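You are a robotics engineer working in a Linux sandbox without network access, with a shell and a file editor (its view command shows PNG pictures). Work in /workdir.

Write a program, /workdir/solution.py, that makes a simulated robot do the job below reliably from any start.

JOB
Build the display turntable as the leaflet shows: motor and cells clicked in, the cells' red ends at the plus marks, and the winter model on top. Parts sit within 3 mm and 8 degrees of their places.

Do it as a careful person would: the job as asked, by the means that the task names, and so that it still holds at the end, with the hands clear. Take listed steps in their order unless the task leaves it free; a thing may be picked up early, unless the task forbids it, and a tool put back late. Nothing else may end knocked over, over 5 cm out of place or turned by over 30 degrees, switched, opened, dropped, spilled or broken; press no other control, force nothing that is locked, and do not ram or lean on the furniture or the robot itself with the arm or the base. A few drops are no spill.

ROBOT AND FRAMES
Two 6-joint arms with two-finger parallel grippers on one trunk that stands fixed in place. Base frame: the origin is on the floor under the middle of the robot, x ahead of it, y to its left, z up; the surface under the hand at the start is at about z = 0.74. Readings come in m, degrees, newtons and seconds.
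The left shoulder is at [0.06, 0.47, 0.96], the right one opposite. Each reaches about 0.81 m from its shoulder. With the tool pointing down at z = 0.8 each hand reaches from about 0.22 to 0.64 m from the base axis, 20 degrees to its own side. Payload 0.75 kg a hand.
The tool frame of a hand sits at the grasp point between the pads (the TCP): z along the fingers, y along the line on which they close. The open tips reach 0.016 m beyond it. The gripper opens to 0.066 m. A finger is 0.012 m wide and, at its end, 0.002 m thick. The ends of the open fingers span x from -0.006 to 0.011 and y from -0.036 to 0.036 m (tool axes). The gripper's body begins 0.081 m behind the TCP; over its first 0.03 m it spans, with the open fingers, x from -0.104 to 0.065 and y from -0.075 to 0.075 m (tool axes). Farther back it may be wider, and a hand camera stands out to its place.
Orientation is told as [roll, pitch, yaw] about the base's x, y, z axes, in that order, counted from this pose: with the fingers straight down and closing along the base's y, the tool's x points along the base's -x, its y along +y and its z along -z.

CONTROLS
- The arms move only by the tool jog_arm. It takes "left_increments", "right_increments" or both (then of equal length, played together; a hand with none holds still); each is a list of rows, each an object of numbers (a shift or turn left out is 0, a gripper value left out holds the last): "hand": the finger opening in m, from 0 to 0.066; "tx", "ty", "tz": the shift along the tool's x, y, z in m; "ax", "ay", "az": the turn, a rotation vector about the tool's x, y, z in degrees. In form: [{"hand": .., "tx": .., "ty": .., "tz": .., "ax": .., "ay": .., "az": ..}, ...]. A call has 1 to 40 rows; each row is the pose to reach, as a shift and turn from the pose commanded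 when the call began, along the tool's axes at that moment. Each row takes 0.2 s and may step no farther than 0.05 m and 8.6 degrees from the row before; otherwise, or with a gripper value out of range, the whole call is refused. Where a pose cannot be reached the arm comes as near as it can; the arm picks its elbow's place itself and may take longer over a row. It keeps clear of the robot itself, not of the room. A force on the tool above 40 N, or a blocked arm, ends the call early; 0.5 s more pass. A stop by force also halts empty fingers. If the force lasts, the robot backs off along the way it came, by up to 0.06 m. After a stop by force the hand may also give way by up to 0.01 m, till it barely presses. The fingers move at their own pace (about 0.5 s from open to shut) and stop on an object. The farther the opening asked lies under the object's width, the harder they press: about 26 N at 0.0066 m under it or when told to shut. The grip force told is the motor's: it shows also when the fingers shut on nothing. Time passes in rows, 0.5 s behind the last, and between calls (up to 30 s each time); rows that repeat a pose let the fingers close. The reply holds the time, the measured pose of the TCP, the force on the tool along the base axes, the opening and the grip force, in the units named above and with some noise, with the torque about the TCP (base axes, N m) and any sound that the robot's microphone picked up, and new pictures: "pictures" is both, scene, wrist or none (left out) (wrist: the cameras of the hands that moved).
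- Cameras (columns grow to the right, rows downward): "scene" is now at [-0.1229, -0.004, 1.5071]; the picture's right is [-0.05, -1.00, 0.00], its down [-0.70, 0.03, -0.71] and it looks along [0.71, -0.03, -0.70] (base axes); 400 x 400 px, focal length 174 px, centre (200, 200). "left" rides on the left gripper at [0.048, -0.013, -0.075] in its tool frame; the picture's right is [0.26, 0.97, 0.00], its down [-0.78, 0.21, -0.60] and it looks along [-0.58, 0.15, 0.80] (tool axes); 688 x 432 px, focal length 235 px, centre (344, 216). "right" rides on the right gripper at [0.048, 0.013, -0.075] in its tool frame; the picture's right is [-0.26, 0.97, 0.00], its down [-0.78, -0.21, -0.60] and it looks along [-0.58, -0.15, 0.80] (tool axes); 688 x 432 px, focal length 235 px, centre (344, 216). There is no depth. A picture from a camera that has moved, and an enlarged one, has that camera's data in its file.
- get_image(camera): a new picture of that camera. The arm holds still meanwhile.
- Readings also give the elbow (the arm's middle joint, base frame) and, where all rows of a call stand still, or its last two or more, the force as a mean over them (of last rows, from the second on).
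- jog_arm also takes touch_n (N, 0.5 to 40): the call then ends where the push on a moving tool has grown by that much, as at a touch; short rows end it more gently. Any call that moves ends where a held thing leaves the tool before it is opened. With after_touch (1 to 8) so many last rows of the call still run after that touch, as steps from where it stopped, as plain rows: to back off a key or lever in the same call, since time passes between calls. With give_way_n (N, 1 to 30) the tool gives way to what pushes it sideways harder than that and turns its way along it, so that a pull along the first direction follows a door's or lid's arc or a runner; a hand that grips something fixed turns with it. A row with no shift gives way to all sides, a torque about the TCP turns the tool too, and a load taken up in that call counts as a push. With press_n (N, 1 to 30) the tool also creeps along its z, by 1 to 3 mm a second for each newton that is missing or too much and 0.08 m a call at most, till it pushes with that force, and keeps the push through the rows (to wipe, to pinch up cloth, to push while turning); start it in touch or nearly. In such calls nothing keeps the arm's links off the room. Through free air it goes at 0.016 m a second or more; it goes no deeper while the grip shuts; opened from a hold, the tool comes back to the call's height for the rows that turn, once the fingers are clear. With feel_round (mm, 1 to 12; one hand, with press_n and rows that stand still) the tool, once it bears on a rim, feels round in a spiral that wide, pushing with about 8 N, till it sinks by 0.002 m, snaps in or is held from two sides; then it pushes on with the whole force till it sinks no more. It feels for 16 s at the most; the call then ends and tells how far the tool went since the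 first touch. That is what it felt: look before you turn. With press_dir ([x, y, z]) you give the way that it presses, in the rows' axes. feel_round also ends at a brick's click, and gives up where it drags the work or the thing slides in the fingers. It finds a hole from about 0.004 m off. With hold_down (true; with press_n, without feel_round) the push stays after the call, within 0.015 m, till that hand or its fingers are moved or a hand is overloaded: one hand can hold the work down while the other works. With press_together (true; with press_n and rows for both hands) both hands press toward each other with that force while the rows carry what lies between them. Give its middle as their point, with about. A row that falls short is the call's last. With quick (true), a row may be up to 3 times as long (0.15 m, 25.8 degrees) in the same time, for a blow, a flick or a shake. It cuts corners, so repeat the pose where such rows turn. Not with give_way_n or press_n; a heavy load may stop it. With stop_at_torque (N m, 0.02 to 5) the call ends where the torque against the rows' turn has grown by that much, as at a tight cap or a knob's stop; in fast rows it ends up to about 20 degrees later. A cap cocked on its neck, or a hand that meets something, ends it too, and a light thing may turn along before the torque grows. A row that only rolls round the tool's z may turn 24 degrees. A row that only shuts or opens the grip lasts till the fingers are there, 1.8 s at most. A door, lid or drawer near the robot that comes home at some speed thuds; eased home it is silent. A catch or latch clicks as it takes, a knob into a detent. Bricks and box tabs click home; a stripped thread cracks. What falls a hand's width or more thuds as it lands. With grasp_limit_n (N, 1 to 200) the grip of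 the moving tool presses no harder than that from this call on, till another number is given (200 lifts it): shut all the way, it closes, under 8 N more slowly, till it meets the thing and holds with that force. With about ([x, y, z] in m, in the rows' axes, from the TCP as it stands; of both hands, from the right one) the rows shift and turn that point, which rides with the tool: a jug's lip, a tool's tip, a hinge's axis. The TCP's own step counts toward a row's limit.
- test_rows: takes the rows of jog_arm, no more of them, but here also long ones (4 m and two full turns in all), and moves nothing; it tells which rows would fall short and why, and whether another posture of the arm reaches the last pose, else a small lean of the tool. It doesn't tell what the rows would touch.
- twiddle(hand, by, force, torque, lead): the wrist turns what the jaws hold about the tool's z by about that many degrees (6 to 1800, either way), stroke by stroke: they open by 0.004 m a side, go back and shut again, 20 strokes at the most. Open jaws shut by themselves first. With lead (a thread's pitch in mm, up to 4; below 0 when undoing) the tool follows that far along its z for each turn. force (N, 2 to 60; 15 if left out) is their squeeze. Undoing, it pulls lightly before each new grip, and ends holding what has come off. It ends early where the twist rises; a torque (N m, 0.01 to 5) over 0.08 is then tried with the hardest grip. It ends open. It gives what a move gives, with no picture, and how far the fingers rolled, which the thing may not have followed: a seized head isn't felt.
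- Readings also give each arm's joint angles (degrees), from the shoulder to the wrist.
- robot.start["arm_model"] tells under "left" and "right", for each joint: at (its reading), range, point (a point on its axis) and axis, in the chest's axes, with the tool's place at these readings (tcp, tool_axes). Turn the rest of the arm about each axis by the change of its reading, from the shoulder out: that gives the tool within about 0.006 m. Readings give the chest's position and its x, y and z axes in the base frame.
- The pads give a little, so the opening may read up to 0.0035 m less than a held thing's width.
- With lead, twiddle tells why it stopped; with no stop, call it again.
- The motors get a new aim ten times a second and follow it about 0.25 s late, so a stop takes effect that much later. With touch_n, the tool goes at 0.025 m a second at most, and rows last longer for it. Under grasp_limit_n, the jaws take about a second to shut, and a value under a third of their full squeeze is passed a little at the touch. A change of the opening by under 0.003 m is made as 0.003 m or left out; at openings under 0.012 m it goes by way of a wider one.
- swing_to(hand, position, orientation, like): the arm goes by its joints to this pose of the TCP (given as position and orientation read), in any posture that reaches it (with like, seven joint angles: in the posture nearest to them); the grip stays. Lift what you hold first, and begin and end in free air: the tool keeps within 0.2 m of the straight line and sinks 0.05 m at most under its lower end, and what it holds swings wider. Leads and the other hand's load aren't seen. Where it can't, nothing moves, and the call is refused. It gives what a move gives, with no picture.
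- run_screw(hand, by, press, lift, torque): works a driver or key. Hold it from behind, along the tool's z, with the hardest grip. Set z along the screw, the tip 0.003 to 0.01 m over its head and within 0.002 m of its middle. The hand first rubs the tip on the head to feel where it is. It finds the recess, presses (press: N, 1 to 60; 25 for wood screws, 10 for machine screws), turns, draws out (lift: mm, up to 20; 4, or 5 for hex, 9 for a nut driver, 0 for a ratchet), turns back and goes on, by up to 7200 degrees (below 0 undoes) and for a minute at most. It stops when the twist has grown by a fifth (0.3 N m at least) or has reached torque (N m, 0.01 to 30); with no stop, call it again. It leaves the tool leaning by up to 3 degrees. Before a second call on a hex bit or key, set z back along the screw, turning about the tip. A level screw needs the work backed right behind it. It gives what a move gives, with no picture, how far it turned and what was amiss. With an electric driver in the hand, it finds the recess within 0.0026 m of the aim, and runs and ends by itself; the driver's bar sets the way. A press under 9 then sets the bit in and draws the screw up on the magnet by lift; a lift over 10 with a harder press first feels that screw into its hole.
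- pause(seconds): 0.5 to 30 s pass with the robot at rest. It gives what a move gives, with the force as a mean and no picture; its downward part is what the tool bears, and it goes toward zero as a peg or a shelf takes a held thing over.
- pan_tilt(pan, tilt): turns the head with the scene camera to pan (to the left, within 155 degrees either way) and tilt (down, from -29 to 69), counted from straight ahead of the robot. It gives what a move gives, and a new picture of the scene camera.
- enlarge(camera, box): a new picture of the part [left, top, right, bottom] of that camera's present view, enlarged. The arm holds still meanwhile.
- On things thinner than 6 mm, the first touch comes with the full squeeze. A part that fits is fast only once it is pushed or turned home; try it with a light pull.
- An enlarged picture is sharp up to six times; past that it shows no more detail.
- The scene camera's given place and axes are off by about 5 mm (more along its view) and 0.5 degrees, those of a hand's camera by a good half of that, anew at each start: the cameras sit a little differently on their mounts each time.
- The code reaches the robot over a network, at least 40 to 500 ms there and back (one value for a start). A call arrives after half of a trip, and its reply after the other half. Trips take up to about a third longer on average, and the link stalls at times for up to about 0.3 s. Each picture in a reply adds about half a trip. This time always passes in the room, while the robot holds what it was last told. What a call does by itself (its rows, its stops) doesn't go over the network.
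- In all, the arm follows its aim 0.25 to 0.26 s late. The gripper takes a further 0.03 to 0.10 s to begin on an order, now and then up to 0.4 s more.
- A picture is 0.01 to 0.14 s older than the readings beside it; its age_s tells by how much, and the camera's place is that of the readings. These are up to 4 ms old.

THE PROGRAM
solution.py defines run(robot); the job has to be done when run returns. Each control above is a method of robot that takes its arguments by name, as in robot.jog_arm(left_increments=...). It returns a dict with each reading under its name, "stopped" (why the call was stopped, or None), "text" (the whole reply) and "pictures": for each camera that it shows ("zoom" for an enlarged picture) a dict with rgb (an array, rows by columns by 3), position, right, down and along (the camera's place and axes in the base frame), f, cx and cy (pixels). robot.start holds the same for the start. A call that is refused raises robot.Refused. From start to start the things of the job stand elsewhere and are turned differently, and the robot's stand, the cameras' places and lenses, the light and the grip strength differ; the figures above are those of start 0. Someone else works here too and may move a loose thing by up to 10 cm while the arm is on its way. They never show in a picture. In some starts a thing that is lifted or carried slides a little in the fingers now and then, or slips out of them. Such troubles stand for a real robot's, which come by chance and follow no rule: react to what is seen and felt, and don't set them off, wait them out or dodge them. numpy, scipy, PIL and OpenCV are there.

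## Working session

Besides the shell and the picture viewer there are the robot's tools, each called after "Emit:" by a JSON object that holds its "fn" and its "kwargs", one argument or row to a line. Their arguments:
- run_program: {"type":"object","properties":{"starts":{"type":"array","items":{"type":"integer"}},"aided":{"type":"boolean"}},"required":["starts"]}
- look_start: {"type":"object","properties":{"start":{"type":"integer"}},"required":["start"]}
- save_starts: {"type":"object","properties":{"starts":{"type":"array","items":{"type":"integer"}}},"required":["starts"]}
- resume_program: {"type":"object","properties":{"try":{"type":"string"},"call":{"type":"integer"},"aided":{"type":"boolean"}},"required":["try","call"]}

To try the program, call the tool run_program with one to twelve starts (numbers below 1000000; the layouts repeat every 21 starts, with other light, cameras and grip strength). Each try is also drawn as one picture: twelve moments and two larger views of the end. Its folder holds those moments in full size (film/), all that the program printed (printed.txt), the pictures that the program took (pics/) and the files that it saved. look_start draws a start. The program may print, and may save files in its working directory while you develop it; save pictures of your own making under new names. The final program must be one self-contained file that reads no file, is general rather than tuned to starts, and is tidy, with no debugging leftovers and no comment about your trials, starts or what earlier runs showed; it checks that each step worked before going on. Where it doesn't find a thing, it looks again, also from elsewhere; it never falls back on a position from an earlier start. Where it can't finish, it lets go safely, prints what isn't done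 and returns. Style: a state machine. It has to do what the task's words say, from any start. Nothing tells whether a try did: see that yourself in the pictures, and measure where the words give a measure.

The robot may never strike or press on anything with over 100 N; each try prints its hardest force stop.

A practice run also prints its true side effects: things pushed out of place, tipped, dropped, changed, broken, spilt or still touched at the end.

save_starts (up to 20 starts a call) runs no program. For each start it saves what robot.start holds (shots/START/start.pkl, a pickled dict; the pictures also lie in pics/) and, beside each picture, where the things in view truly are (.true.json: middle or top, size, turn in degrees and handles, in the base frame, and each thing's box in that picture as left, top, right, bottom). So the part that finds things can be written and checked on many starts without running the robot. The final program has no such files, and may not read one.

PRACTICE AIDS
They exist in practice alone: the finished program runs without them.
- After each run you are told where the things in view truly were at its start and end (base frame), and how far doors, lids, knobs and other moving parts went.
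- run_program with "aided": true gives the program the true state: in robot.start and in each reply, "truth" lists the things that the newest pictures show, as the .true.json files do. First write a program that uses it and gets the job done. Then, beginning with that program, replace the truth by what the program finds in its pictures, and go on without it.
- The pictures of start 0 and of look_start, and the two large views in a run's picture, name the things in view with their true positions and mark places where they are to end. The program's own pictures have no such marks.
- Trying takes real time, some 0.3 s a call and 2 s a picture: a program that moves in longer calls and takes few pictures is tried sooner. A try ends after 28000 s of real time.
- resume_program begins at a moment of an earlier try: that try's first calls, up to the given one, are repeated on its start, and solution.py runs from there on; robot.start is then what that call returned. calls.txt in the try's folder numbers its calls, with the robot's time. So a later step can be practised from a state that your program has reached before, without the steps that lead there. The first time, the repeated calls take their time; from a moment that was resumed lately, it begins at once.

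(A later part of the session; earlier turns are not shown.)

```bash
cd /workdir; cat src/d_arm.py
```

```text
# ---------------------------------------------------------------- arms

JOINTS = [0, 1, 3, 4, 5, 6]
TIPS = frame((3.8 * MM, 0, 14.9 * MM))
OPEN = .066
SLACK = np.radians([[-.17, -1.9, -.7, -.12, -.25, -.15], [.15, -.3, .1, .12, .15, .15]])
SLACK_RANGE = np.radians([.3, 1, .6, .4, .5, .4])
EASY_RANGE = np.radians([[-172, -45, 18, -102, 10, -172], [172, 90, 157, 102, 117, 172]])
STIFFNESS = np.array([100, 265, 300, 100, 120, 100])
WRIST = [3, 4, 5]


def read_pose(reply, side):
    roll, pitch, yaw = np.radians(reply[side + '_orientation'])
    return frame(reply[side + '_position'], turn(Z * yaw) @ turn(Y * pitch) @ turn(X * roll) @ TOOL_DOWN)


class Arm:
    """One arm, steered by its joints.  Its poses are those of the grip frame, corrected by the calibration."""

    def __init__(self, robot, side):
        self.robot, self.side, self.sign = robot, side, 1 if side == 'left' else -1
        start, model = robot.start, robot.start['arm_model'][side]
        chest = frame(start['chest position'], np.array(start['chest axes'], float).T)
        self.zero = np.radians(model['at'])[JOINTS]
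        self.points = carry(chest, np.array(model['point'])[JOINTS])
        self.axes = unit(np.array(model['axis'])[JOINTS] @ chest[:3, :3].T)
        self.tool = chest @ frame(model['tcp'], turn(turn_vector(np.array(model['tool_axes'], float).T)))
        self.range = np.radians(model['range'])[JOINTS]
        self.limits = np.clip(self.range + [-.3 * DEG, .3 * DEG], *EASY_RANGE[..., None])
        self.shoulder = self.points[1]
        self.nominal_mount = inverse(read_pose(start, side)) @ camera_pose(start['pictures'][side])
        self.mount, self.offsets = self.nominal_mount, np.zeros(6)
        self.grip_in_camera = inverse(self.mount) @ TIPS
        self.gains = grey_gains(start['pictures'][side]['rgb'])
        self.slack, self.held, self.load = SLACK.copy(), np.eye(4), 0.
        self.clicked, self.failed_picks = False, []
        self.take(start)
        self.lose_aim()

    def chain(self, joints):
        """The tool's pose as the motors tell it, and how it changes with each joint."""
        rotation, shift, axes, points = np.eye(3), np.zeros(3), np.empty((6, 3)), np.empty((6, 3))
        for i in range(6):
            axes[i], points[i] = rotation @ self.axes[i], rotation @ self.points[i] + shift
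            rotation = rotation @ turn(self.axes[i] * (joints[i] - self.zero[i]))
            shift = points[i] - rotation @ self.points[i]
        pose = frame(shift, rotation) @ self.tool
        return pose, np.c_[axes, np.cross(axes, pose[:3, 3] - points)].T

    def unchain(self, pose, joints):
        for _ in range(25):
            now, slopes = self.chain(joints)
            miss = difference(pose, now)
            if np.abs(miss).max() < 2e-5:
                return joints
            step = np.linalg.solve(slopes.T @ slopes + 1e-6 * np.eye(6), slopes.T @ miss)
            joints = joints + step / max(1, np.abs(step).max() / .5)
        return None

    def camera(self, joints):
        return self.chain(joints + self.offsets)[0] @ self.mount

    @property
    def pose(self):
        return self.camera(self.joints) @ self.grip_in_camera

    def stretch(self, pose):
        """The distance from the shoulder to the wrist at this pose."""
        return norm(pose[:3, 3] - .215 * pose[:3, 2] - self.shoulder)

    def solve(self, pose, near=None):
        """The joint readings that give this pose, or None where it is out of easy reach."""
        tool = pose @ inverse(self.mount @ self.grip_in_camera)
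        if near is None:
            wrist = tool[:3, 3] - .2 * tool[:3, 2] - self.shoulder
            if norm(wrist) > .62:
                return None
            near = np.radians([0, 30, 80, 0, 70, 0])
            for joint in (0, 5):
                now, slopes = self.chain(near)
                angle = heading(wrist) - heading(now[:3, 3] - self.shoulder) if joint == 0 else \
                    heading(tool[:3, 1]) - heading(now[:3, 1])
                near[joint] += wrapped(angle) * np.sign(slopes[2, joint])
        joints = self.unchain(tool, near + self.offsets)
        if joints is None:
            return None
        joints = wrapped(joints - self.offsets)
        return joints if ((joints > self.limits[:, 0]) & (joints < self.limits[:, 1])).all() else None

    def take(self, reply):
        rough = np.radians(reply[self.side + '_joint angles'])[JOINTS]
        fine = self.unchain(read_pose(reply, self.side), rough)
        self.joints = rough if fine is None or np.abs(fine - rough).max() > DEG else fine
        self.gap, self.force = reply[self.side + '_finger_gap'], np.array(reply[self.side + '_contact_force'])
        self.reply = reply
        self.listen(reply)

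    def listen(self, reply):
        self.clicked = self.clicked or any(word in str(reply.get('heard')) for word in ('snap', 'click'))

    def lose_aim(self):
        """The commanded pose is only guessed from now till the next swing."""
        self.aim, self.adrift = self.joints + self.slack.mean(0), True

    def wait(self, seconds=.5):
        self.take(self.robot.pause(seconds=seconds))

    def swing(self, joints):
        """An absolute move in free air, after which the commanded pose is known."""
        tool = self.chain(joints)[0]
        r = tool[:3, :3] @ TOOL_DOWN.T
        angles = np.degrees([np.arctan2(r[2, 1], r[2, 2]), -np.arcsin(r[2, 0]), np.arctan2(r[1, 0], r[0, 0])])
        self.take(self.robot.swing_to(hand=self.side, position=tool[:3, 3].tolist(), orientation=angles.tolist(),
                                      like=np.insert(np.degrees(joints), 2, 0).tolist()))
        self.aim, self.adrift = joints, False
        self.check_arrival()

    def check_arrival(self):
        if self.reply['stopped'] or 'out of reach' in self.reply['text']:
            self.lose_aim()
            raise Trouble(f"the {self.side} arm did not arrive: {self.reply['stopped'] or 'out of reach'}")

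    def command(self, aims, gap=None, **options):
        """Plays joint aims as rows."""
        dense, last = [], self.aim
        for aim in np.clip(aims, *(self.range + [.1 * DEG, -.1 * DEG]).T):
            speeds = np.array([self.chain(joints)[1] @ (aim - last) for joints in np.linspace(last, aim, 3)])
            count = int(max(norm(speeds[:, :3]).max() / (7.5 * DEG), norm(speeds[:, 3:]).max() / .044)) + 1
            dense += list(np.linspace(last, aim, count + 1)[1:])
            last = aim
        for first in range(0, len(dense), 40):
            origin, rows = inverse(self.chain(self.aim)[0]), []
            for aim in dense[first:first + 40]:
                step = origin @ self.chain(aim)[0]
                values = np.r_[step[:3, 3], np.degrees(turn_vector(step[:3, :3]))].tolist()
                rows.append(dict(zip(('tx', 'ty', 'tz', 'ax', 'ay', 'az'), values), **({} if gap is None else {'hand': gap})))
            self.take(self.robot.jog_arm(**{self.side + '_increments': rows}, **options))
            self.aim = aim
            self.check_arrival()

    def lead(self, joints, force):
        """How far the soft joints' aims must lie ahead for the hand to exert this force."""
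        return self.chain(joints)[1][3:].T @ force / STIFFNESS

    def follow(self, path, gap=None, learn=False, extra=0.):
        """Moves through joint readings, each joint led by the lag that its friction needs that way."""
        lag = np.clip(self.aim - self.joints - self.lead(self.joints, Z * self.load), *self.slack)
        last, aims = self.joints, []
        for joints in path:
            way = np.where(np.abs(joints - last) > .03 * DEG, np.sign(joints - last), 0)
            lag = np.where(way > 0, self.slack[1], np.where(way < 0, self.slack[0], lag))
            aims.append(joints + lag + extra + self.lead(joints, Z * self.load))
            last = joints
        self.command(aims, gap)
        if learn:
            lesson = np.repeat((.4, .25), 3) * np.clip(last - self.joints, -.5 * DEG, .5 * DEG)
            self.slack = np.clip(self.slack + np.where(way == [[-1], [1]], lesson, 0), SLACK - SLACK_RANGE, SLACK + SLACK_RANGE)
            self.slack[0] = self.slack.min(0)

    def line(self, pose, stride=.03, near=False):
        """Joint readings along the straight way to a pose."""
        goal = self.solve(pose, self.joints if near else None)
        if goal is None:
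            raise Trouble(f'a place is out of the {self.side} arm\'s reach')
        start = self.pose[:3, 3]
        count = int(max(norm(pose[:3, 3] - start) / stride, np.abs(goal - self.joints).max() / (6.5 * DEG))) + 1
        path = []
        for share in np.arange(1, count) / count:
            joints = self.joints + share * (goal - self.joints)
            facing = (self.camera(joints) @ self.grip_in_camera)[:3, :3]
            straight = self.solve(frame(start + share * (pose[:3, 3] - start), facing), joints)
            path.append(joints if straight is None else straight)
        return path + [goal]

    def move(self, pose, gap=None, stride=.03):
        self.follow(self.line(pose, stride), gap)

    def miss(self, goal, joints=None):
        """How far what is held (or the fingers' end) stands from the goal."""
        return difference(self.camera(self.joints if joints is None else joints) @ self.grip_in_camera @ self.held, goal)

    def approximate(self, goal, joints, free):
        """The joints, changed only in the free ones, that bring what is held nearest to the goal."""
        joints, here = joints.copy(), self.camera(joints) @ self.grip_in_camera @ self.held
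        weights = np.array([.02, .02, .02, 1, 1, 1 in free])
        slopes = np.array([self.miss(here, joints + step) / 1e-3 for step in np.eye(6)[free] * 1e-3]).T
        bounds = np.array([np.minimum(self.limits[:, 0], joints), np.maximum(self.limits[:, 1], joints)])[:, free]
        for _ in range(4):
            wanted = -self.miss(goal, joints) * weights
            joints[free] += optimize.lsq_linear(slopes * weights[:, None], wanted, bounds - joints[free], 'bvls').x
        return joints

    def nudge(self, goal, leeway, share=1., **options):
        """A small move, by that share of the height, that spares the sticky joints as far as the leeway in height allows."""
        for free in (WRIST, [1] + WRIST, [1, 2] + WRIST, [0, 1, 2] + WRIST):
            joints = self.approximate(goal, self.joints, free)
            left = self.miss(goal, joints)
            if norm(left[:3]) < 1.6 * DEG and abs(left[5]) < leeway:
                break
        if share < 1:
            joints = self.approximate(goal, self.joints + share * (joints - self.joints), WRIST)
        rows = 2 + int(share * norm(self.miss(goal)[3:]) / .005)
        self.follow(np.linspace(self.joints, joints, rows + 1)[1:], **options)

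    def settle(self, goal, within=1.5 * MM, leeway=2.5 * MM):
        """Corrects in free air till the goal is met."""
        for _ in range(6):
            miss = self.miss(goal)
            if norm(miss[3:5]) < within and abs(miss[5]) < leeway and norm(miss[:3]) < 2 * DEG:
                return
            self.nudge(goal, leeway, learn=True)

    def rise(self, height):
        """Goes straight up to this height of the fingers' end, or as far as the arm reaches."""
        for _ in range(3):
            pose = self.pose
            steps = np.arange(height - pose[2, 3], 4 * MM, -5 * MM)
            goal = next((shifted(pose, Z * step) for step in steps if self.solve(shifted(pose, Z * step), self.joints) is not None), None)
            if goal is None:
                break
            self.follow(self.line(goal, .008, near=True))
        if self.adrift:
            self.swing(self.aim)

    def sink(self, goal, depth=0., step=3 * MM, guided=-np.inf):
        """Goes down over the goal in small steps, to that depth or till it bears; gives the height left.

        Below the height from which it is guided, it no longer steers sideways."""
        stalls, idle = 0, max(self.force[2], 2)
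        for _ in range(60):
            miss = self.miss(goal)
            height = miss[5]
            if height < MM - depth or stalls > 3 or stalls > 1 and self.force[2] > idle + 7:
                break
            target = shifted(goal, miss[3:] * (1, 1, 0) * (height < guided) - Z * depth)
            self.nudge(target, .5 * MM, min(step / (height + depth), 1), extra=np.eye(6)[1] * stalls * .3 * DEG)
            stalls = stalls + 1 if height - self.miss(goal)[5] < .6 * MM else max(stalls - 1, 0)
        return self.miss(goal)[5]

    def press(self, force):
        """Pushes straight down, giving way sideways, till it feels that force or hears a click."""
        for _ in range(8):
            if self.clicked or self.force[2] > force - 2:
                return
            change = self.force * (.7, .7, 0) - Z * min(force - self.force[2], 8)
            try:
                self.command(np.linspace(self.aim, self.aim + self.lead(self.joints, change), 4)[1:])
            except Trouble:
                return

    def relax(self):
        self.follow([self.joints])

    def grip(self, gap, **options):
        self.command([self.aim], gap, **options)

    def look(self, at=None, zoom=1.):
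        """A new picture of the hand's camera, enlarged round a point."""
        if at is None:
            reply = self.robot.get_image(camera=self.side)
        else:
            whole = View(self.robot.start['pictures'][self.side], self.camera(self.joints), self.gains)
            half = whole.size / zoom / 2
            middle = np.clip(whole.project(at), half, whole.size - half)
            reply = self.robot.enlarge(camera=self.side, box=np.r_[middle - half, middle + half].tolist())
        self.listen(reply)
        picture = reply['pictures'][self.side if at is None else 'zoom']
        joints = self.unchain(camera_pose(picture) @ inverse(self.nominal_mount), self.joints)
        self.joints = self.joints if joints is None else joints
        view = View(picture, self.camera(self.joints), self.gains)
        view.screens = [(hand_shape(self.gap), self.grip_in_camera)]
        return view


class Calibration:
    """A Kalman filter over both arms' joint offsets and camera mounts, the base's place and the table's height."""

    def __init__(self, arms, table):
        self.arms, self.mounts = arms, [arm.mount for arm in arms]
        self.state = np.r_[np.zeros(27), table]
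        arm = np.r_[np.array([1.5, .6, .6, 2.5, 2.5, 2.5]) * DEG, spread(.3, 1.2)]
        self.covariance = np.diag(np.r_[arm, arm, 0, 0, 0, 2 * MM] ** 2)
        self.drift = np.diag(np.r_[np.tile(np.r_[np.full(6, .02 * DEG), spread(.01, .03)], 2), np.zeros(4)] ** 2)

    @property
    def table(self):
        return self.state[27]

    @staticmethod
    def base_in(state):
        return flat(state[24], state[25], state[27] + FLOOR, state[26])

    @property
    def base(self):
        return self.base_in(self.state)

    def base_moved(self, pose):
        self.state[24:27] = pose[0, 3], pose[1, 3], heading(pose[:3, 0])
        self.covariance[24:27], self.covariance[:, 24:27] = 0, 0
        self.covariance[24:27, 24:27] = np.diag([.05, .05, .3]) ** 2

    def update(self, arm, view, sighting):
        """Takes in one sight of the base, unless it is too surprising; tells whether it did."""
        index, base_in_camera = self.arms.index(arm), inverse(view.pose) @ sighting.pose
        axes = np.kron(np.eye(2), view.pose[:3, :3])
        noise = np.diag(spread(.12, .3) ** 2) + 2 * axes.T @ sighting.covariance @ axes

        def miss(state):
            own = state[12 * index:12 * index + 12]
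            camera = arm.chain(arm.joints + own[:6])[0] @ nudged(self.mounts[index], own[6:])
            return difference(inverse(camera) @ self.base_in(state), base_in_camera)

        covariance, state = self.covariance + self.drift, self.state
        for _ in range(3):
            slopes = np.array([(miss(state + step) - miss(state - step)) / 2e-3 for step in np.eye(28) * 1e-3]).T
            innovation = slopes @ (state - self.state) - miss(state)
            doubt = np.linalg.inv(slopes @ covariance @ slopes.T + noise)
            gain = covariance @ slopes.T @ doubt
            state = self.state + gain @ innovation
        expected = innovation @ doubt @ innovation < 8 ** 2
        if expected:
            self.state, self.covariance = state, covariance - gain @ slopes @ covariance
            for each, mount, own in zip(self.arms, self.mounts, state[:24].reshape(2, 12)):
                each.offsets, each.mount = own[:6], nudged(mount, own[6:])
        return expected
```

```bash
cd /workdir; cat src/e_parts.py src/f_survey.py
```

```text
# ---------------------------------------------------------------- parts

PITCHES = -44, *range(-48, 49, 8), 44


def turns(axis, degrees):
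    return [frame(rotation=turn(axis * angle * DEG)) for angle in degrees]


def stance(height, tipped=0.):
    return frame(Z * height * MM, turn(Y * tipped * DEG))


@dataclass
class Hold:
    """Where the fingers take a part, in its own frame and in millimetres; how far the hand may lean to seat it so."""
    width: float
    height: float
    lowest: float
    spins: tuple = (0,)
    cost: float = 0.
    lean: float = 24
    shifts: tuple = (0,)

    @property
    def opening(self):
        return min(OPEN, (self.width + 12) * MM)

    def poses(self, pitch, roll=0.):
        """The grip frames, as deep as the lowest corner of the open fingers allows."""
        corner = 5 * abs(np.sin(pitch)) + self.opening / MM / 2 * abs(np.sin(roll))
        depth = min((self.height - self.lowest - corner) / np.cos(pitch) / np.cos(roll), 12)
        lean = frame(Z * self.height * MM, turn(Y * pitch) @ TOOL_DOWN) @ frame(Z * depth * MM)
        return [spot(shift, 0, 0, spin) @ lean for shift in self.shifts for spin in self.spins] if depth > 1.8 else []


@dataclass
class Grip:
    """A hold with the hand leaning in one way, and the turns of the part that it serves for."""
    hold: Hold
    pose: np.ndarray
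    twins: list
    pitch: float
    cost: float


@dataclass(eq=False)
class Kind:
    """A sort of part.  Its axis is the one that it is round about; its first stance is the one it is taken in."""
    name: str
    shape: Shape
    cue: str
    count: int
    axis: np.ndarray
    stances: list
    holds: list
    flips: tuple = (0,)
    weight: float = 0.
    blur: float = 0.
    creases: bool = False
    plain: float = .75

    def __post_init__(self):
        self.faint = .69 * self.plain
        self.radius = norm(self.shape.corners[:, :2]).max()
        self.middle = (self.shape.corners.max(0) + self.shape.corners.min(0)) / 2

    @property
    def twins(self):
        """Turns that leave the part as it is, as far as they matter to the hand."""
        if self.axis is X:
            return turns(X, (0, -8, 8, -16, 16))
        return turns(Z, range(0, 360, 15) if self.axis is Z else (0,))

    @property
    def grips(self):
        grips = []
        for hold, pitch, roll in itertools.product(self.holds, PITCHES, (0, 8, 16) if self.axis is X else (0,)):
            twins = turns(X, {roll, -roll}) if self.axis is X else self.twins
            cost = hold.cost + (abs(pitch) + 1.5 * roll) / 10 + (pitch / 25) ** 2
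            grips += [Grip(hold, pose, twins, pitch, cost) for pose in hold.poses(pitch * DEG, roll * DEG)]
        return sorted(grips, key=lambda grip: grip.cost)

    def aligned(self, pose, like):
        """Of the poses that look the same as this one, the nearest to another."""
        pose = max((pose @ flip for flip in turns(Z, self.flips)), key=lambda each: each[:3, 0] @ like[:3, 0])
        if self.axis is X:
            return pose @ frame(rotation=turn(X * np.arctan2(-pose[2, 1], pose[2, 2])))
        if self.axis is Z and pose[:3, 2] @ like[:3, 2] > 0:
            return frame(pose[:3, 3], turn(between(like[:3, 2], pose[:3, 2])) @ like[:3, :3])
        return pose

    def lying(self, place, stances):
        """The poses that it may have at this place on the ground."""
        return [flat(*place, yaw * DEG) @ each for each in stances
                for yaw in ((0,) if self.axis is not None and abs(each[2, :3] @ self.axis) > .99 else range(0, 360, 12))]

    def search(self, backdrop, poses, radius):
        return [search(backdrop, self.shape, poses, radius, self.blur).pose]

    def fit(self, backdrop, pose, deviation):
        return fit(backdrop, self.shape, pose, pose, deviation, self.blur, creases=self.creases)

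    def locate(self, backdrop, poses, radius, propped=False):
        """The best sighting near the poses: as they lie or, if it may be propped up, raised or tilted."""
        deviation = spread([.1, .1, .1 if len(poses) == 1 and self.axis is Z else 10], [10, 10, .05])
        best = max((self.fit(backdrop, pose, deviation) for pose in self.search(backdrop, poses, radius)), key=by_score)
        level = best
        for tilt, gain in ((.1, .08), (8, (1 - self.plain) / 2)):
            free = self.fit(backdrop, best.pose, np.maximum(deviation, spread([tilt, tilt, .1], 5)))
            best = free if free.score > best.score + gain else best
        pose = best.pose if propped and best.pose[2, 3] > level.pose[2, 3] - 4 * MM else level.pose
        return Sighting(self.aligned(pose, pose), best.score)

    def recognise(self, backdrop, place, radius, propped=False):
        """The best sighting near a place on the ground, in whatever stance."""
        proper = self.locate(backdrop, self.lying(place, self.stances[:1]), radius, propped)
        if proper.score > .85 or len(self.stances) == 1:
            return proper
        tumbled = self.locate(backdrop, self.lying(place, self.stances[1:]), radius, propped)
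        return tumbled if tumbled.score > proper.score + .1 else proper


class Model(Kind):
    def __post_init__(self):
        super().__post_init__()
        self.markings = Camouflage(self.shape)

    def search(self, backdrop, poses, radius):
        return self.markings.search(backdrop, poses, radius)

    def fit(self, backdrop, pose, deviation):
        return self.markings.fit(backdrop, pose, deviation)


def by_score(sighting):
    return sighting.score


ACROSS, LENGTHWISE, NEVER = (0, 180), (90, 270), -1


def askew(spins, degrees):
    return [spin + side * degrees for spin in spins for side in (1, -1)]


BASE = Kind('base', base_shape(), 'dark', 1, None, [stance(FLOOR / MM)], [Hold(8, 42, 33, range(0, 360, 20))], weight=4)
PLATTER = Kind('platter', platter_shape(), 'felt', 1, Z, [stance(0)], [Hold(36, 31, 24.5)], weight=1.5)
MODEL = Model('model', model_shape(), 'winter', 1, None, [stance(0)],
              [Hold(50, 33, 24, LENGTHWISE), Hold(54, 33, 24, askew(LENGTHWISE, 20), 6, NEVER)],
              weight=.5, plain=.62)
LARGE_GEAR = Kind('large gear', gear_shape(28.85, 9, 4.3, 'white'), 'white', 1, Z, [stance(0), stance(13, 180)],
                  [Hold(18, 11.5, 6.8, lean=16), Hold(18, 12, 6.2, cost=4, lean=NEVER)], blur=MM)
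SMALL_GEAR = Kind('small gear', gear_shape(17.6, 7, 3.2, 'yellow'), 'yellow', 1, Z, [stance(0), stance(13, 180)],
                  [Hold(14, 11.5, 6.8, lean=16), Hold(14, 12, 6.2, cost=4, lean=NEVER)], blur=MM)
CELL = Kind('cell', cell_shape(), 'green', 2, X, [stance(7)],
            [Hold(14, 0, -5.2, ACROSS), Hold(50, 0, -5.5, LENGTHWISE, 2, NEVER),
             Hold(14, 0, -5.2, ACROSS, 4, NEVER, (-9, 9, -17, 17)), Hold(15, 0, -5.5, askew(ACROSS, 22), 5, NEVER),
             Hold(14, 0, -2.7, ACROSS, 7, NEVER, (0, -9, 9, -17, 17))], blur=.5 * MM)
ROLLER = Kind('roller', roller_shape(), 'orange', 3, X, [stance(9), stance(9.3, 55)],
              [Hold(18, 0, -5.2, ACROSS), Hold(19, 0, -7, LENGTHWISE + ACROSS, 2, NEVER),
               Hold(19, 0, -7, askew(ACROSS, 30) + askew(ACROSS, 60), 5, NEVER), Hold(19, 0, -2.7, range(0, 360, 30), 8, NEVER)],
              ACROSS, blur=.25 * MM, creases=True, plain=.68)
MOTOR = Kind('motor', motor_shape(), 'brass', 1, Z, [stance(0), stance(12, 90)],
             [Hold(24, 15, 10.5), Hold(24, 11, 2, cost=3, lean=NEVER)], blur=.8 * MM, creases=True, plain=.62)
SMALL = (CELL, MOTOR, LARGE_GEAR, SMALL_GEAR, ROLLER)


@dataclass(eq=False)
class Step:
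    """One part's seat in the base's frame.  Coming down, the part first can touch at the entry, and is guided lower down."""
    kind: Kind
    seat: np.ndarray
    entry: float
    guided: float
    clicks: bool = False

    @property
    def seats(self):
        return [self.seat @ flip @ twin for flip in turns(Z, self.kind.flips) for twin in self.kind.twins]


STEPS = [*(Step(CELL, spot(0, y, 8.6), 12.7 * MM, 8.5 * MM, clicks=True) for y in BAYS),
         Step(MOTOR, spot(*RING, .5), 6.4 * MM, 3.5 * MM, clicks=True),
         Step(LARGE_GEAR, spot(0, 0, 18), 32 * MM, 26 * MM),
         Step(SMALL_GEAR, spot(*POST, 18), 15 * MM, 10 * MM),
         *(Step(ROLLER, spot(0, 0, 0, degrees) @ spot(72, 0, 27), 12.4 * MM, 4 * MM) for degrees in FORKS),
         Step(PLATTER, spot(0, 0, 18), 19 * MM, 4 * MM),
         Step(MODEL, spot(0, 0, 39), 16 * MM, 10 * MM)]
COVER = STEPS[-2]


@dataclass(eq=False)
class Thing:
    kind: Kind
    pose: np.ndarray
    score: float = 1.

    @property
    def body(self):
        return self.kind.shape, self.pose

    @property
    def middle(self):
        return carry(self.pose, self.kind.middle)


# ---------------------------------------------------------------- the table

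CORNER, EXTENT = np.array([.17, .60]), (690, 1240)


def disc(radius):
    return cv2.getStructuringElement(cv2.MORPH_ELLIPSE, (2 * int(radius) + 1,) * 2)


def table_points(table):
    columns, rows = np.meshgrid(*map(np.arange, EXTENT))
    return np.dstack([CORNER[0] + columns * MM, CORNER[1] - rows * MM, np.full(rows.shape, table)])


def mosaic(robot, table, correction):
    """The table as the scene camera sees it, put together from enlargements and redrawn as from straight above."""
    picture = robot.pan_tilt(pan=0, tilt=48)['pictures']['scene']
    gains = grey_gains(picture['rgb'])
    whole = View(picture, shifted(camera_pose(picture), correction), gains)
    view, points = overhead(whole.pose[:3, 3], table, CORNER, EXTENT), table_points(table)
    pixels = whole.project(points)
    coarse = sample(whole.image, pixels)
    total, weights = coarse * 1e-3, np.full(EXTENT[::-1], 1e-3)
    size, wanted = whole.size[0] * max(whole.f / 900, 1 / 6), pixels[::10, ::10].reshape(-1, 2)
    wanted = wanted[whole.inside(wanted, 1)]
    bands = int(np.ptp(wanted[:, 1]) / (size - 2)) + 1
    borders = np.linspace(wanted[:, 1].min(), wanted[:, 1].max(), bands + 1)
    for top, first, last in zip(np.linspace(borders[0], borders[-1] - size, bands), borders, borders[1:]):
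        across = wanted[(wanted[:, 1] >= first) & (wanted[:, 1] <= last), 0]
        for left in np.linspace(across.min(), across.max() - size, int(np.ptp(across) / (size - 2)) + 1):
            corner = np.clip([left, top], 0, whole.size - size)
            picture = robot.enlarge(camera='scene', box=np.r_[corner, corner + size].tolist())['pictures']['zoom']
            tile = View(picture, shifted(camera_pose(picture), correction), gains)
            pixels = tile.project(points)
            weight, fine = np.clip(np.minimum(pixels, tile.size - 1 - pixels).min(2), 0, 15), sample(tile.image, pixels)
            total += fine * (weight[..., None] * np.median((coarse[weight > 0] + 1) / (fine[weight > 0] + 1), 0))
            weights += weight
    view.image = evened(total / weights[..., None])
    return view


def from_above(view, table):
    """The table as a hand's camera sees it, redrawn as from straight above and blank where it is not seen."""
    above, pixels = overhead(view.pose[:3, 3], table, CORNER, EXTENT), view.project(table_points(table))
    hidden = cv2.dilate((Drawing(view, []).nearness > 0).astype(np.uint8), disc(8))
    image, shown = sample(view.image, pixels), view.inside(pixels) & (sample(hidden, pixels) == 0)
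    image[~shown] = np.median(image[shown], 0)
    above.image = evened(image)
    return above


def evened(image):
    """The picture with the table's own slow shading and tint taken out."""
    u, v = np.meshgrid(*(np.linspace(-1, 1, n) for n in image.shape[1::-1]))
    terms = np.dstack([u ** i * v ** j for i in range(3) for j in range(4)])
    some, logs = terms[::8, ::8], np.log(cv2.blur(image, (5, 5))[::8, ::8] + 1)
    ground = np.median(logs, (0, 1))
    for tolerance in (.4, .25, .15, .12):
        miss = logs - ground
        plain = (np.abs(miss.mean(2)) < tolerance) & (np.ptp(miss, axis=2) < tolerance / 4)
        factors = np.linalg.solve(some[plain].T @ some[plain] + np.eye(12), some[plain].T @ (logs[plain] - 5))
        ground = 5 + some @ factors
    return (image * PAINTS['table'] / np.exp(5 + terms @ factors)).astype(np.float32)


class Survey:
    """Finds the things on the table, and the clutter between them, in a view from above."""

    def __init__(self, view, table, doubted):
        self.view, self.table, self.doubted = view, table, doubted
        self.known, self.base, self.leaflet = [], None, 0.
        smooth = cv2.GaussianBlur(view.image, (0, 0), 1) + 4
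        self.level = smooth.mean(2) / PAINTS['table'][0]
        self.tint = smooth / smooth.mean(2, keepdims=True) - 1
        self.grain = np.abs(cv2.GaussianBlur(np.log(self.level), (0, 0), 3) - np.log(self.level))
        self.open = np.ones(self.level.shape, bool)

    def take_stock(self, done):
        """The platter, and all parts but those of the steps done."""
        things = self.find(PLATTER, 1)
        self.base = None if COVER in done else next(iter(self.find(BASE, 1)), None)
        self.leaflet = self.find_leaflet()
        self.open &= self.leaflet == 0
        if self.base:
            self.open |= self.silhouette(self.base)
            self.explain([Thing(step.kind, self.base.pose @ step.seat) for step in done], 3)
        for kind in (MODEL, LARGE_GEAR, CELL, ROLLER, SMALL_GEAR, MOTOR):
            things += self.find(kind, kind.count - sum(step.kind is kind for step in done))
        if self.base:
            self.open &= ~self.silhouette(self.base)
        return things

    def explain(self, things, margin=1):
        for thing in things:
            self.known.append(thing.body)
            self.open &= ~self.silhouette(thing, margin)

    def silhouette(self, thing, margin=1):
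        return cv2.dilate((Drawing(self.view, [thing.body]).nearness > 0).astype(np.uint8), disc(margin)) > 0

    def ground(self, place):
        """The height of what a thing at this place lies on."""
        in_base = self.base and norm(place[:2] - self.base.pose[:2, 3]) < BASE.radius - .008
        return self.table + FLOOR * bool(in_base)

    def cue(self, kind):
        """How much the surroundings of each pixel look like this kind; also the height at which they do."""
        if kind is BASE:
            rim, outside = np.pad(disc(80), 36) < np.pad(disc(98), 18), np.pad(disc(103), 13) < disc(116)
            return cv2.filter2D((self.open & (self.level < .45)) * 1., -1, rim / rim.sum() - outside / outside.sum()), .012
        if kind is MODEL:
            alike, radius, height = np.clip(self.grain / .06, 0, 1) * (norm(self.tint) < .15) * (self.level > .4), 35, .03
        else:
            tint = COLOURS[PAINT[kind.cue]] / COLOURS[PAINT[kind.cue]].mean() - 1
            along = self.tint @ tint / (tint @ tint)
            aside = norm(self.tint - along[..., None] * tint) / norm(tint)
            alike = np.clip(3 * along - 1.2, 0, 1) * np.clip(2 - 4 * aside / np.maximum(along, .1), 0, 1) * (along < 2.5)
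            radius, height = {PLATTER: (80, .021), MOTOR: (5, .021), CELL: (9, .009)}.get(kind, (.8 * kind.radius / MM, .009))
        return cv2.filter2D(alike * self.open, -1, disc(radius) / disc(radius).sum()), height

    def find(self, kind, count):
        """Tries the likeliest spots for so many things of a kind, and keeps those whose shape fits best."""
        if not count:
            return []
        strength, height = self.cue(kind)
        radius = {MODEL: .048, BASE: .025, PLATTER: .025, CELL: .022}.get(kind, .014)
        found, kept = [], []
        for _ in range(count + 5):
            _, best, _, pixel = cv2.minMaxLoc(strength)
            if best < .12 or sum(thing.score > .8 for thing in kept) >= count:
                break
            cv2.circle(strength, pixel, int(min(kind.radius / MM + 5, 22 + .6 * kind.radius / MM)), 0, -1)
            ground = self.ground(self.view.on_level(np.array(pixel), self.table + FLOOR + height))
            place = self.view.on_level(np.array(pixel), ground + height) - Z * height
            backdrop = Drawing(self.view.around(place + Z * height, kind.radius + radius + .035), self.known)
            sighting = kind.recognise(backdrop, place, radius)
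            doubts = sum(other is kind and norm(where[:2] - sighting.pose[:2, 3]) < .015 for other, where in self.doubted)
            found.append(Thing(kind, sighting.pose, sighting.score - .1 * doubts))
            kept = []
            for thing in sorted(found, key=by_score, reverse=True):
                if thing.score > .5 and len(kept) < count and all(norm(thing.middle - other.middle) > .012 for other in kept):
                    kept.append(thing)
        self.explain(kept)
        return kept

    def foreground(self):
        """What is neither table nor one of the things."""
        odd = (norm(self.tint) > .045) | (self.grain > .07) | (self.level < .4)
        unexplained = cv2.erode(self.open.astype(np.uint8), disc(4))
        odd = cv2.morphologyEx(odd.astype(np.uint8) & unexplained, cv2.MORPH_CLOSE, disc(2))
        return cv2.morphologyEx(ndimage.binary_fill_holes(odd).astype(np.uint8), cv2.MORPH_OPEN, disc(4))

    def find_leaflet(self):
        """Heights of what stands at the far side, taken as a card that leans back from its foot."""
        _, labels, stats, _ = cv2.connectedComponentsWithStats(self.foreground())
        wide = [label for label in np.unique(labels[:, -20:]) if label and
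                stats[label, cv2.CC_STAT_AREA] > 5000 and stats[label, cv2.CC_STAT_LEFT] > EXTENT[0] / 2]
        behind = np.maximum.accumulate(cv2.dilate(np.isin(labels, wide).astype(np.uint8), disc(4)), axis=1)
        return np.minimum(np.cumsum(behind, axis=1) * 2 * MM, .3)

    def clutter(self):
        """Heights of everything but the things: the wooden rests are low, anything else may not be."""
        wooden = cv2.blur((self.tint[..., 0] - self.tint[..., 2] > .25) * 1., (25, 25)) > .2
        odd, tops = self.foreground(), self.view.project(table_points(self.table + .01))
        return np.maximum(self.leaflet, odd * np.where(wooden, .011 * sample(odd, tops), .03)).astype(np.float32)
```

```bash
cd /workdir; cat src/g_plan.py; sed -n 1,330p src/h_builder.py
```

```text
# ---------------------------------------------------------------- planning

def finger_cloud(gap):
    """Points on the outside of the fingers in the grip frame."""
    points = []
    for back in (0, 3, 6, 10, 15, 21, 28, 36, 45, 60, 76):
        low, high = -5 - .355 * back, 5 + min(.2 * back, 11)
        for x, share in zip(np.linspace(low, high, 5 + back // 6), np.linspace(0, 1, 5 + back // 6)):
            points += [(x, side * (gap / MM / 2 + y), -back) for side in (1, -1)
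                       for y in (.1 * back, 1.5 + (.28 + .17 * share) * back)]
    return np.array(points) * MM


def hand_cloud(gap):
    """The fingers' points, and more that lie a little outside the hand's body."""
    points = []
    for (low, high), half, back in (((-38, 22), 62, 70), ((25, 70), 36, 74), ((-110, 64), 77, 88)):
        points += [(x, y, -back) for x in np.linspace(low, high, 8) for y in np.linspace(-half, half, 9)]
    return np.r_[finger_cloud(gap), np.array(points) * MM]


class Relief:
    """The heights of what stands on the table, widened by several margins (in millimetres)."""

    def __init__(self, things, clutter, table):
        self.table = table
        self.tops = np.maximum(heights([thing.body for thing in things], table, CORNER, EXTENT)[0], clutter)
        self.widened = {margin: table + cv2.dilate(self.tops, disc(margin)) for margin in (1, 3, 6)}
        self.widened[18] = table + cv2.dilate(self.tops, np.ones((37, 37)))
        self.distances = cv2.distanceTransform((self.tops < 2 * MM).astype(np.uint8), cv2.DIST_L2, 5) * MM

    @staticmethod
    def at(layer, points):
        columns, rows = np.clip(np.round((points[:, :2] - CORNER) * (1, -1) / MM).astype(int), 0, np.array(EXTENT) - 1).T
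        return layer[rows, columns]

    def room(self, points, margin):
        """How far the lowest of the points is above what lies under it."""
        return (points[:, 2] - self.at(self.widened[margin], points)).min()

    def tightness(self, points):
        return next((cost for margin, cost in ((6, 0), (3, 1.5), (1, 5)) if self.room(points, margin) > .5 * MM), np.inf)

    def free(self, places):
        """The distance from each place to the nearest thing."""
        return self.at(self.distances, places)


def off_way(places, start, end):
    """The level distances of places from the straight way between two others."""
    way, places = (end - start)[..., :2], (places - start)[..., :2]
    share = np.clip((places * way).sum(-1) / np.maximum(norm(way) ** 2, 1e-9), 0, 1)
    return norm(places - share[..., None] * way)


def easiest(arm, poses, gap, relief, offset=0., limit=np.inf):
    """Of these poses of the hand the one that the arm takes with the most ease and room: its cost and index."""
    cloud, best = hand_cloud(gap), (limit, None)
    for stretch, index in sorted((arm.stretch(pose), index) for index, pose in enumerate(poses)):
        pose, cost = poses[index], (max(stretch - .55, 0) / .025) ** 2 + max(.3 - stretch, 0) / .025
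        if stretch > .593 or cost >= best[0]:
            continue
        cost += relief.tightness(carry(pose, cloud) + offset)
        cost += 4 * sum(norm(difference(pose, failed) / spread(14, 12)) < 1 for failed in arm.failed_picks)
        joints = arm.solve(pose) if cost < best[0] else None
        if joints is not None and arm.solve(shifted(pose, Z * .05), joints) is not None:
            spare = np.minimum(joints - arm.limits[:, 0], arm.limits[:, 1] - joints)
            cost += abs(joints[5]) / 5 + abs(joints[3]) / (45 * DEG) + max(3 - joints[4] / (15 * DEG), 0)
            cost += np.maximum(1 - spare / (12 * DEG), 0).sum() * 3
            if cost < best[0] and spare.min() > .6 * DEG:
                best = cost, index
    return best if best[1] is not None else (np.inf, None)


@dataclass
class Plan:
    """How one arm takes a thing to one of its targets."""
    cost: float
    arm: Arm
    grip: Grip
    pick: np.ndarray


def plan_move(arms, thing, relief, targets=(), seating=False, offset=0.):
    """The cheapest plan that takes the thing up and, if there are targets, to one of them; or None."""
    best, sunken = None, relief.table - carry(thing.pose, thing.kind.shape.corners)[:, 2].min()
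    for grip, arm in itertools.product(thing.kind.grips, arms):
        limit = (best.cost if best else np.inf) - grip.cost
        if limit <= 0:
            break
        if seating and abs(grip.pitch) > grip.hold.lean:
            continue
        picks = [thing.pose @ twin @ grip.pose for twin in grip.twins]
        cost, index = easiest(arm, picks, grip.hold.opening, relief, offset + Z * max(sunken, 0), limit)
        if targets and cost < limit:
            places = [target @ grip.pose for target in targets]
            cost += easiest(arm, places, (grip.hold.width + 7) * MM, relief, 0., limit - cost)[0]
        if cost < limit:
            best = Plan(grip.cost + cost, arm, grip, picks[index])
    return best


# ---------------------------------------------------------------- the state machine

class State(enum.Enum):
    (SURVEY, CALIBRATE, CHOOSE, SEARCH, FETCH, GRASP, DRAG, SET_DOWN, CARRY, LINE_UP, SEAT, PRESS, CHECK, INSPECT,
     RECOVER, GIVE_UP, DONE) = range(17)


@dataclass
class Job:
    """A thing to be taken to its step's seat or, without a step, to a spot on the table."""
    thing: Thing
    plan: Plan
    step: Step = None
    spot: np.ndarray = None
    gripped: bool = False
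    seat: np.ndarray = None
    goal: np.ndarray = None
    aside: np.ndarray = None
    tries: int = 0
    rescues: int = 0
    misses: list = field(default_factory=list)

    @property
    def arm(self):
        return self.plan.arm

    @property
    def kind(self):
        return self.thing.kind

    def count_try(self):
        self.tries += 1
        if self.tries > 40:
            raise Trouble(f'no headway is made with the {self.kind.name}')


def spot_poses(thing, place):
    """The ways in which a thing may be set down at a place; the base keeps its direction."""
    yaws = [heading(thing.pose[:3, 0])] if thing.kind is BASE else np.radians(range(0, 360, 15))
    return [flat(*place, yaw) @ thing.kind.stances[0] for yaw in yaws]


def first(options):
    return next(filter(None, options), None)


def grid(xs, ys, height):
    return np.array([(x, y, height) for x in xs for y in ys])


class Builder:
    def __init__(self, robot):
        self.robot = robot
        self.left, self.right = self.arms = [Arm(robot, side) for side in ('left', 'right')]
        self.calibration = Calibration(self.arms, .74)
        self.correction, self.base_in_scene, self.calibrated = np.zeros(3), None, False
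        self.loose, self.clutter, self.doubted = [], 0., []
        self.done, self.clicked, self.job = [], [], None
        self.inspected, self.troubles = False, 0

    def run(self):
        state = State.SURVEY
        for count in itertools.count():
            if state is State.DONE:
                return
            if self.troubles > 30 or count > 1000:
                state = State.GIVE_UP
            try:
                state = getattr(self, state.name.lower())()
            except (Trouble, self.robot.Refused, *BAD_DATA) as trouble:
                print(f'{state.name.lower()}: {trouble}')
                self.troubles += 1
                state = State.DONE if state is State.GIVE_UP else State.RECOVER

    # What is known

    @property
    def table(self):
        return self.calibration.table

    @property
    def base(self):
        return self.calibration.base

    @property
    def to_do(self):
        return [step for step in STEPS if step not in self.done]

    def seated(self, base, but=None):
        return [Thing(step.kind, base @ step.seat) for step in self.done if step is not but]

    @property
    def things(self):
        return self.loose + self.seated(self.base) + [Thing(BASE, self.base)]

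    def relief(self, without=()):
        things = [thing for thing in self.things if thing not in without and thing.kind not in without]
        return Relief(things, self.clutter, self.table)

    def clear_above(self, pose):
        """The hand's pose, raised till the fingers can open and shut over the things there."""
        cloud = np.concatenate([finger_cloud(gap) for gap in np.linspace(0, OPEN, 7)])
        return shifted(pose, Z * max(9 * MM - Relief(self.things, 0., self.table).room(carry(pose, cloud), 6), 0))

    def carried(self, arm):
        job = self.job
        return [Thing(job.kind, arm.pose @ arm.held)] if job and job.gripped and job.arm is arm else []

    def grounds(self, pose):
        """The heights on which a thing at this place may lie."""
        gap = apart(pose, self.base) - BASE.radius
        return self.table + np.array([0] * int(gap > -.008) + [8, 16, 24, 32, 40] * int(gap < .008)) * MM

    def agrees(self, surveyed, distance):
        """Whether the survey has the base about where the hands saw it last."""
        return norm(difference(self.base, surveyed) / spread(8, distance / MM)) < 1

    def align_survey(self, surveyed):
        """Shifts all that the survey has found, so that its base is where the hands see it."""
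        shift = difference(self.base, surveyed)[3:]
        self.correction = self.correction + shift
        for thing in self.loose:
            thing.pose = shifted(thing.pose, shift)
        self.clutter = ndimage.shift(self.clutter, (-shift[1] / MM, shift[0] / MM), order=0, mode='nearest')
        return State.CHOOSE

    # Moving about

    def park(self, arm):
        pose = frame((.28, .5 * arm.sign, 1.03), TOOL_DOWN)
        if norm(arm.pose[:3, 3] - pose[:3, 3]) > .04:
            self.cross(arm, pose)

    def travel(self, arm, pose, gap=None):
        self.park(self.right if arm is self.left else self.left)
        self.cross(arm, pose, gap)

    def cross(self, arm, pose, gap=None):
        """Up, across over everything on the way, and down to the pose."""
        relief, cloud = self.relief(), hand_cloud(OPEN)
        for thing in self.carried(arm):
            corners = carry(arm.held, thing.kind.shape.corners)
            cloud = np.r_[cloud, corners, (corners + arm.held[:3, 3]) / 2]
        way = [arm.camera(joints) @ arm.grip_in_camera for joints in [arm.joints] + arm.line(pose)]
        level = min(max(each[2, 3] - relief.room(carry(each, cloud), 18) for each in way) + .018, self.table + .17)
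        arm.rise(level)
        above = next((shifted(pose, Z * step) for step in np.arange(level - pose[2, 3], 4 * MM, -5 * MM)
                      if arm.solve(shifted(pose, Z * step)) is not None), None)
        if above is not None:
            arm.move(above, gap)
        arm.move(pose, gap, .03 if above is None else .01)

    def tour(self, arm, target, outlooks):
        """Takes the hand to each outlook on the target that it reaches: a turn, a distance short of it and a height."""
        outward = unit((target - arm.shoulder) * (1, 1, 0))
        relief, cloud = self.relief(), hand_cloud(OPEN)
        for swing, back, height in outlooks:
            back = max(back, (target - arm.shoulder) @ outward - .64)
            facing = turn(Z * (heading(outward) + (np.clip(swing, -50, 50) if back > .09 else swing) * DEG)) @ TOOL_DOWN
            for lean in range(0, 33, 4):
                pose = frame(target + Z * height - outward * back, turn(np.cross(outward, Z) * lean * DEG) @ facing)
                if arm.stretch(pose) < .585 and arm.solve(pose) is not None and relief.room(carry(pose, cloud), 18) > .015:
                    self.travel(arm, pose, OPEN)
                    yield
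                    break

    def let_go(self, arm):
        arm.load = 0.
        arm.relax()
        arm.grip(np.clip(arm.gap + 8 * MM, 16 * MM, OPEN))
        self.job.gripped, arm.held = False, np.eye(4)
        arm.rise(arm.pose[2, 3] + .045)

    def abandon_job(self):
        """Lowers what is still in the hand till it bears, and lets go of it."""
        job = self.job
        if job.gripped and job.arm.gap > 3 * MM and job.kind is not BASE:
            pose = self.carried(job.arm)[0].pose
            with contextlib.suppress(Trouble):
                job.arm.sink(shifted(pose, Z * (self.table - pose[2, 3])), 3 * MM, 5 * MM, np.inf)
        self.let_go(job.arm)
        self.job = None

    # Looking with the hands

    def sight_base(self, arm, unchecked=()):
        """Fits the base, or the platter on it, in the hand's view and feeds the calibration; gives the base as this hand sees it.

        The parts of the unchecked steps are expected in their seats, but not relied on."""
        if COVER in unchecked:
            return self.base
        view, covered = arm.look(), COVER in self.done
        shape, lift = (PLATTER.shape, COVER.seat) if covered else (BASE.shape, np.eye(4))

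        def backdrop(base):
            others = self.seated(base, but=COVER) + [Thing(step.kind, base @ step.seat) for step in unchecked]
            return Drawing(view, [thing.body for thing in others + self.carried(arm) + [Thing(BASE, base)] * covered])

        def match(base, radius, yaws=(0,)):
            pose = search(backdrop(base), shape, [base @ twist @ lift for twist in turns(Z, yaws)], radius).pose
            for _ in range(2):
                sighting = fit(backdrop(pose @ inverse(lift)), shape, pose, pose, spread(5, 15))
                pose = sighting.pose
            pose = COVER.kind.aligned(pose, base) @ inverse(lift) if covered else pose
            return replace(sighting, pose=pose, score=sighting.score * (sighting.count > 80))

        best = match(self.base, .012)
        if best.score < .78:
            moved = match(self.base, .06)
            level = flat(*moved.pose[:2, 3], self.base[2, 3], heading(self.base[:3, 0]))
            turned = moved if covered else match(level, .008, range(0, 360, 5))
            best = max(best, moved, turned, key=by_score)
        if best.score < .6:
            raise Trouble('the base is not where it was')
        if not self.calibration.update(arm, view, best) and best.score > .68:
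            self.calibration.base_moved(best.pose)
            self.calibration.update(arm, view, best)
        return arm.camera(arm.joints) @ inverse(view.pose) @ best.pose

    def look_round_base(self, arm):
        for _ in self.tour(arm, self.base[:3, 3], ((0, .06, .11), (80, .03, .1), (-80, .03, .1), (160, 0, .11), (0, .14, .09))):
            self.sight_base(arm)

    def sight_fingers(self, arm):
        """Finds the fingers' ends in the hand's own view, and with them how its camera is mounted."""
        for yaw in (0, -50, 50):
            self.travel(arm, frame((.3, .35 * arm.sign, .96), turn(Z * yaw * DEG) @ TOOL_DOWN), OPEN)
            view, shape = arm.look(), fingertips_shape(arm.gap)
            view.screens = []
            backdrop, expected = Drawing(view, []), view.pose @ arm.grip_in_camera
            starts = [search(backdrop, shape, [shifted(expected, view.pose[:3, 2] * depth * MM)], .012, level=False).pose
                      for depth in range(-12, 13, 4)]
            sighting = max((fit(backdrop, shape, start, expected, spread(.1, 4)) for start in starts), key=by_score)
            if sighting.score > .85:
                arm.grip_in_camera = inverse(view.pose) @ sighting.pose
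                arm.mount = TIPS @ inverse(arm.grip_in_camera)
                return
        raise Trouble(f'the {arm.side} fingers are not seen')

    @staticmethod
    def close_view(arm, thing, margin):
        """A view enlarged on a thing, so far that it and a margin round it just fit."""
        distance = norm(thing.middle - arm.camera(arm.joints)[:3, 3])
        return arm.look(thing.middle, np.clip(.85 * distance / (thing.kind.radius + margin), 1, 2.2))

    def sight_loose(self, arm, thing, radius):
        """The pose of a thing that is expected within the radius of where it was seen: flat on the ground, if that fits."""
        kind = thing.kind
        if kind is BASE:
            return self.sight_base(arm)
        view = self.close_view(arm, thing, radius + .01)
        backdrop = Drawing(view, [other.body for other in self.seated(self.base) + [Thing(BASE, self.base)]])
        swings = range(-36, 37, 12) if radius > .01 and kind.axis is not Z else (0,)
        places = [np.r_[thing.pose[:2, 3], ground] for ground in self.grounds(thing.pose)]
        guesses = [flat(*places[0], heading(thing.pose[:3, 0])) @ kind.stances[0], thing.pose]
        propped = self.relief(without=[thing]).free(thing.middle[None])[0] < kind.radius + .012
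        best = Sighting(thing.pose, 0.)
        for guess in guesses[:1 + (norm(difference(*guesses) / spread(3, 2)) > 1)]:
            poses = [nudged(guess, np.r_[Z * swing * DEG, 0, 0, 0]) for swing in swings]
            sighting = kind.locate(backdrop, poses, radius, propped)
            best = sighting if sighting.score > best.score + .06 else best
        for place in places:
            if best.score < kind.plain:
                sighting = kind.recognise(backdrop, place, max(radius, .012), propped)
                best = sighting if sighting.score > best.score + .06 else best
        if best.score < kind.faint:
            self.doubted.append((kind, thing.pose[:3, 3]))
            raise Trouble(f'the {kind.name} is not where it was seen')
        return kind.aligned(best.pose, thing.pose)

    def sight_held(self, arm):
        """Measures how the part sits between the fingers, where it can only slide along the pads or turn on them."""
        thing = self.carried(arm)[0]
        view = self.close_view(arm, thing, .02)
        view.pose = inverse(arm.grip_in_camera)
        backdrop = Drawing(view, [])

        def likelihood(sighting):
            return sighting.score - norm(difference(sighting.pose, arm.held) / spread(200, 50))

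        best = thing.kind.fit(backdrop, arm.held, spread([.3, .5, .3], [3, .1, 2]))
        for slide, tip in ((0, 0), (4, 0), (-4, 0), (0, 12), (0, -12), (8, 0), (-8, 0), (0, 24), (0, -24)):
            start = shifted(frame(rotation=turn(Y * tip * DEG)) @ arm.held, X * slide * MM)
            sighting = thing.kind.fit(backdrop, start, spread([.3, 5, .3], [3, .1, 2]))
            best = sighting if likelihood(sighting) > likelihood(best) + .04 else best
            if best.score > thing.kind.plain:
                break
        if best.score < thing.kind.faint:
            raise Trouble(f'the {thing.kind.name} is not seen in the hand')
        arm.held = best.pose

    def check_grip(self):
        job = self.job
        if abs(job.arm.gap / MM - (job.plan.grip.hold.width - 1.3)) > 3.5 + 4 * (job.kind is MODEL):
            raise Trouble(f'the {job.kind.name} is not in the fingers')

    def sits(self, arm, step, base):
        """Whether the hand's camera sees the step's part in its seat."""
        kind, thing = step.kind, Thing(step.kind, base @ step.seat)
        view = self.close_view(arm, thing, .02)
        backdrop = Drawing(view, [other.body for other in self.seated(base, but=step) + [Thing(BASE, base)]])
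        if kind is PLATTER:
            sighting, room = kind.fit(backdrop, kind.search(backdrop, [thing.pose], .012)[0], spread(3, 5)), 3.5 * MM
        else:
            sighting, room = kind.fit(backdrop, thing.pose, spread([.3, .3, 4], [3, 3, .3])), 2.2 * MM
        miss = difference(kind.aligned(sighting.pose, thing.pose), thing.pose)
        tilt = norm(miss[:2]) * kind.radius
        return sighting.score > kind.faint and norm(miss[3:]) < room and tilt < 3 * MM and abs(miss[2]) < 5 * DEG

    def not_in_place(self, arm, steps):
        """Those of the steps whose parts are not seen in their seats from any side."""
        outlooks = [(swing, .01, .085 + .045 * (COVER in self.done)) for swing in (0, 90, -90, 160)]
        for _ in self.tour(arm, self.base[:3, 3], outlooks):
            base = self.sight_base(arm, steps)
            steps = [step for step in steps if not self.sits(arm, step, base)]
            if not steps:
                break
        return steps

    # Choosing what to do

    def awkwardness(self, places):
        """How far a base there stands beyond where both arms work on it with upright hands."""
        return np.maximum(*(norm((places - arm.shoulder)[..., :2]) - reach for arm, reach in zip(self.arms, (.505, .575))))

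    def base_job(self):
        """Slides the base within easy reach, after clearing its way of small parts."""
        base, start = Thing(BASE, self.base), self.base[:3, 3]
```

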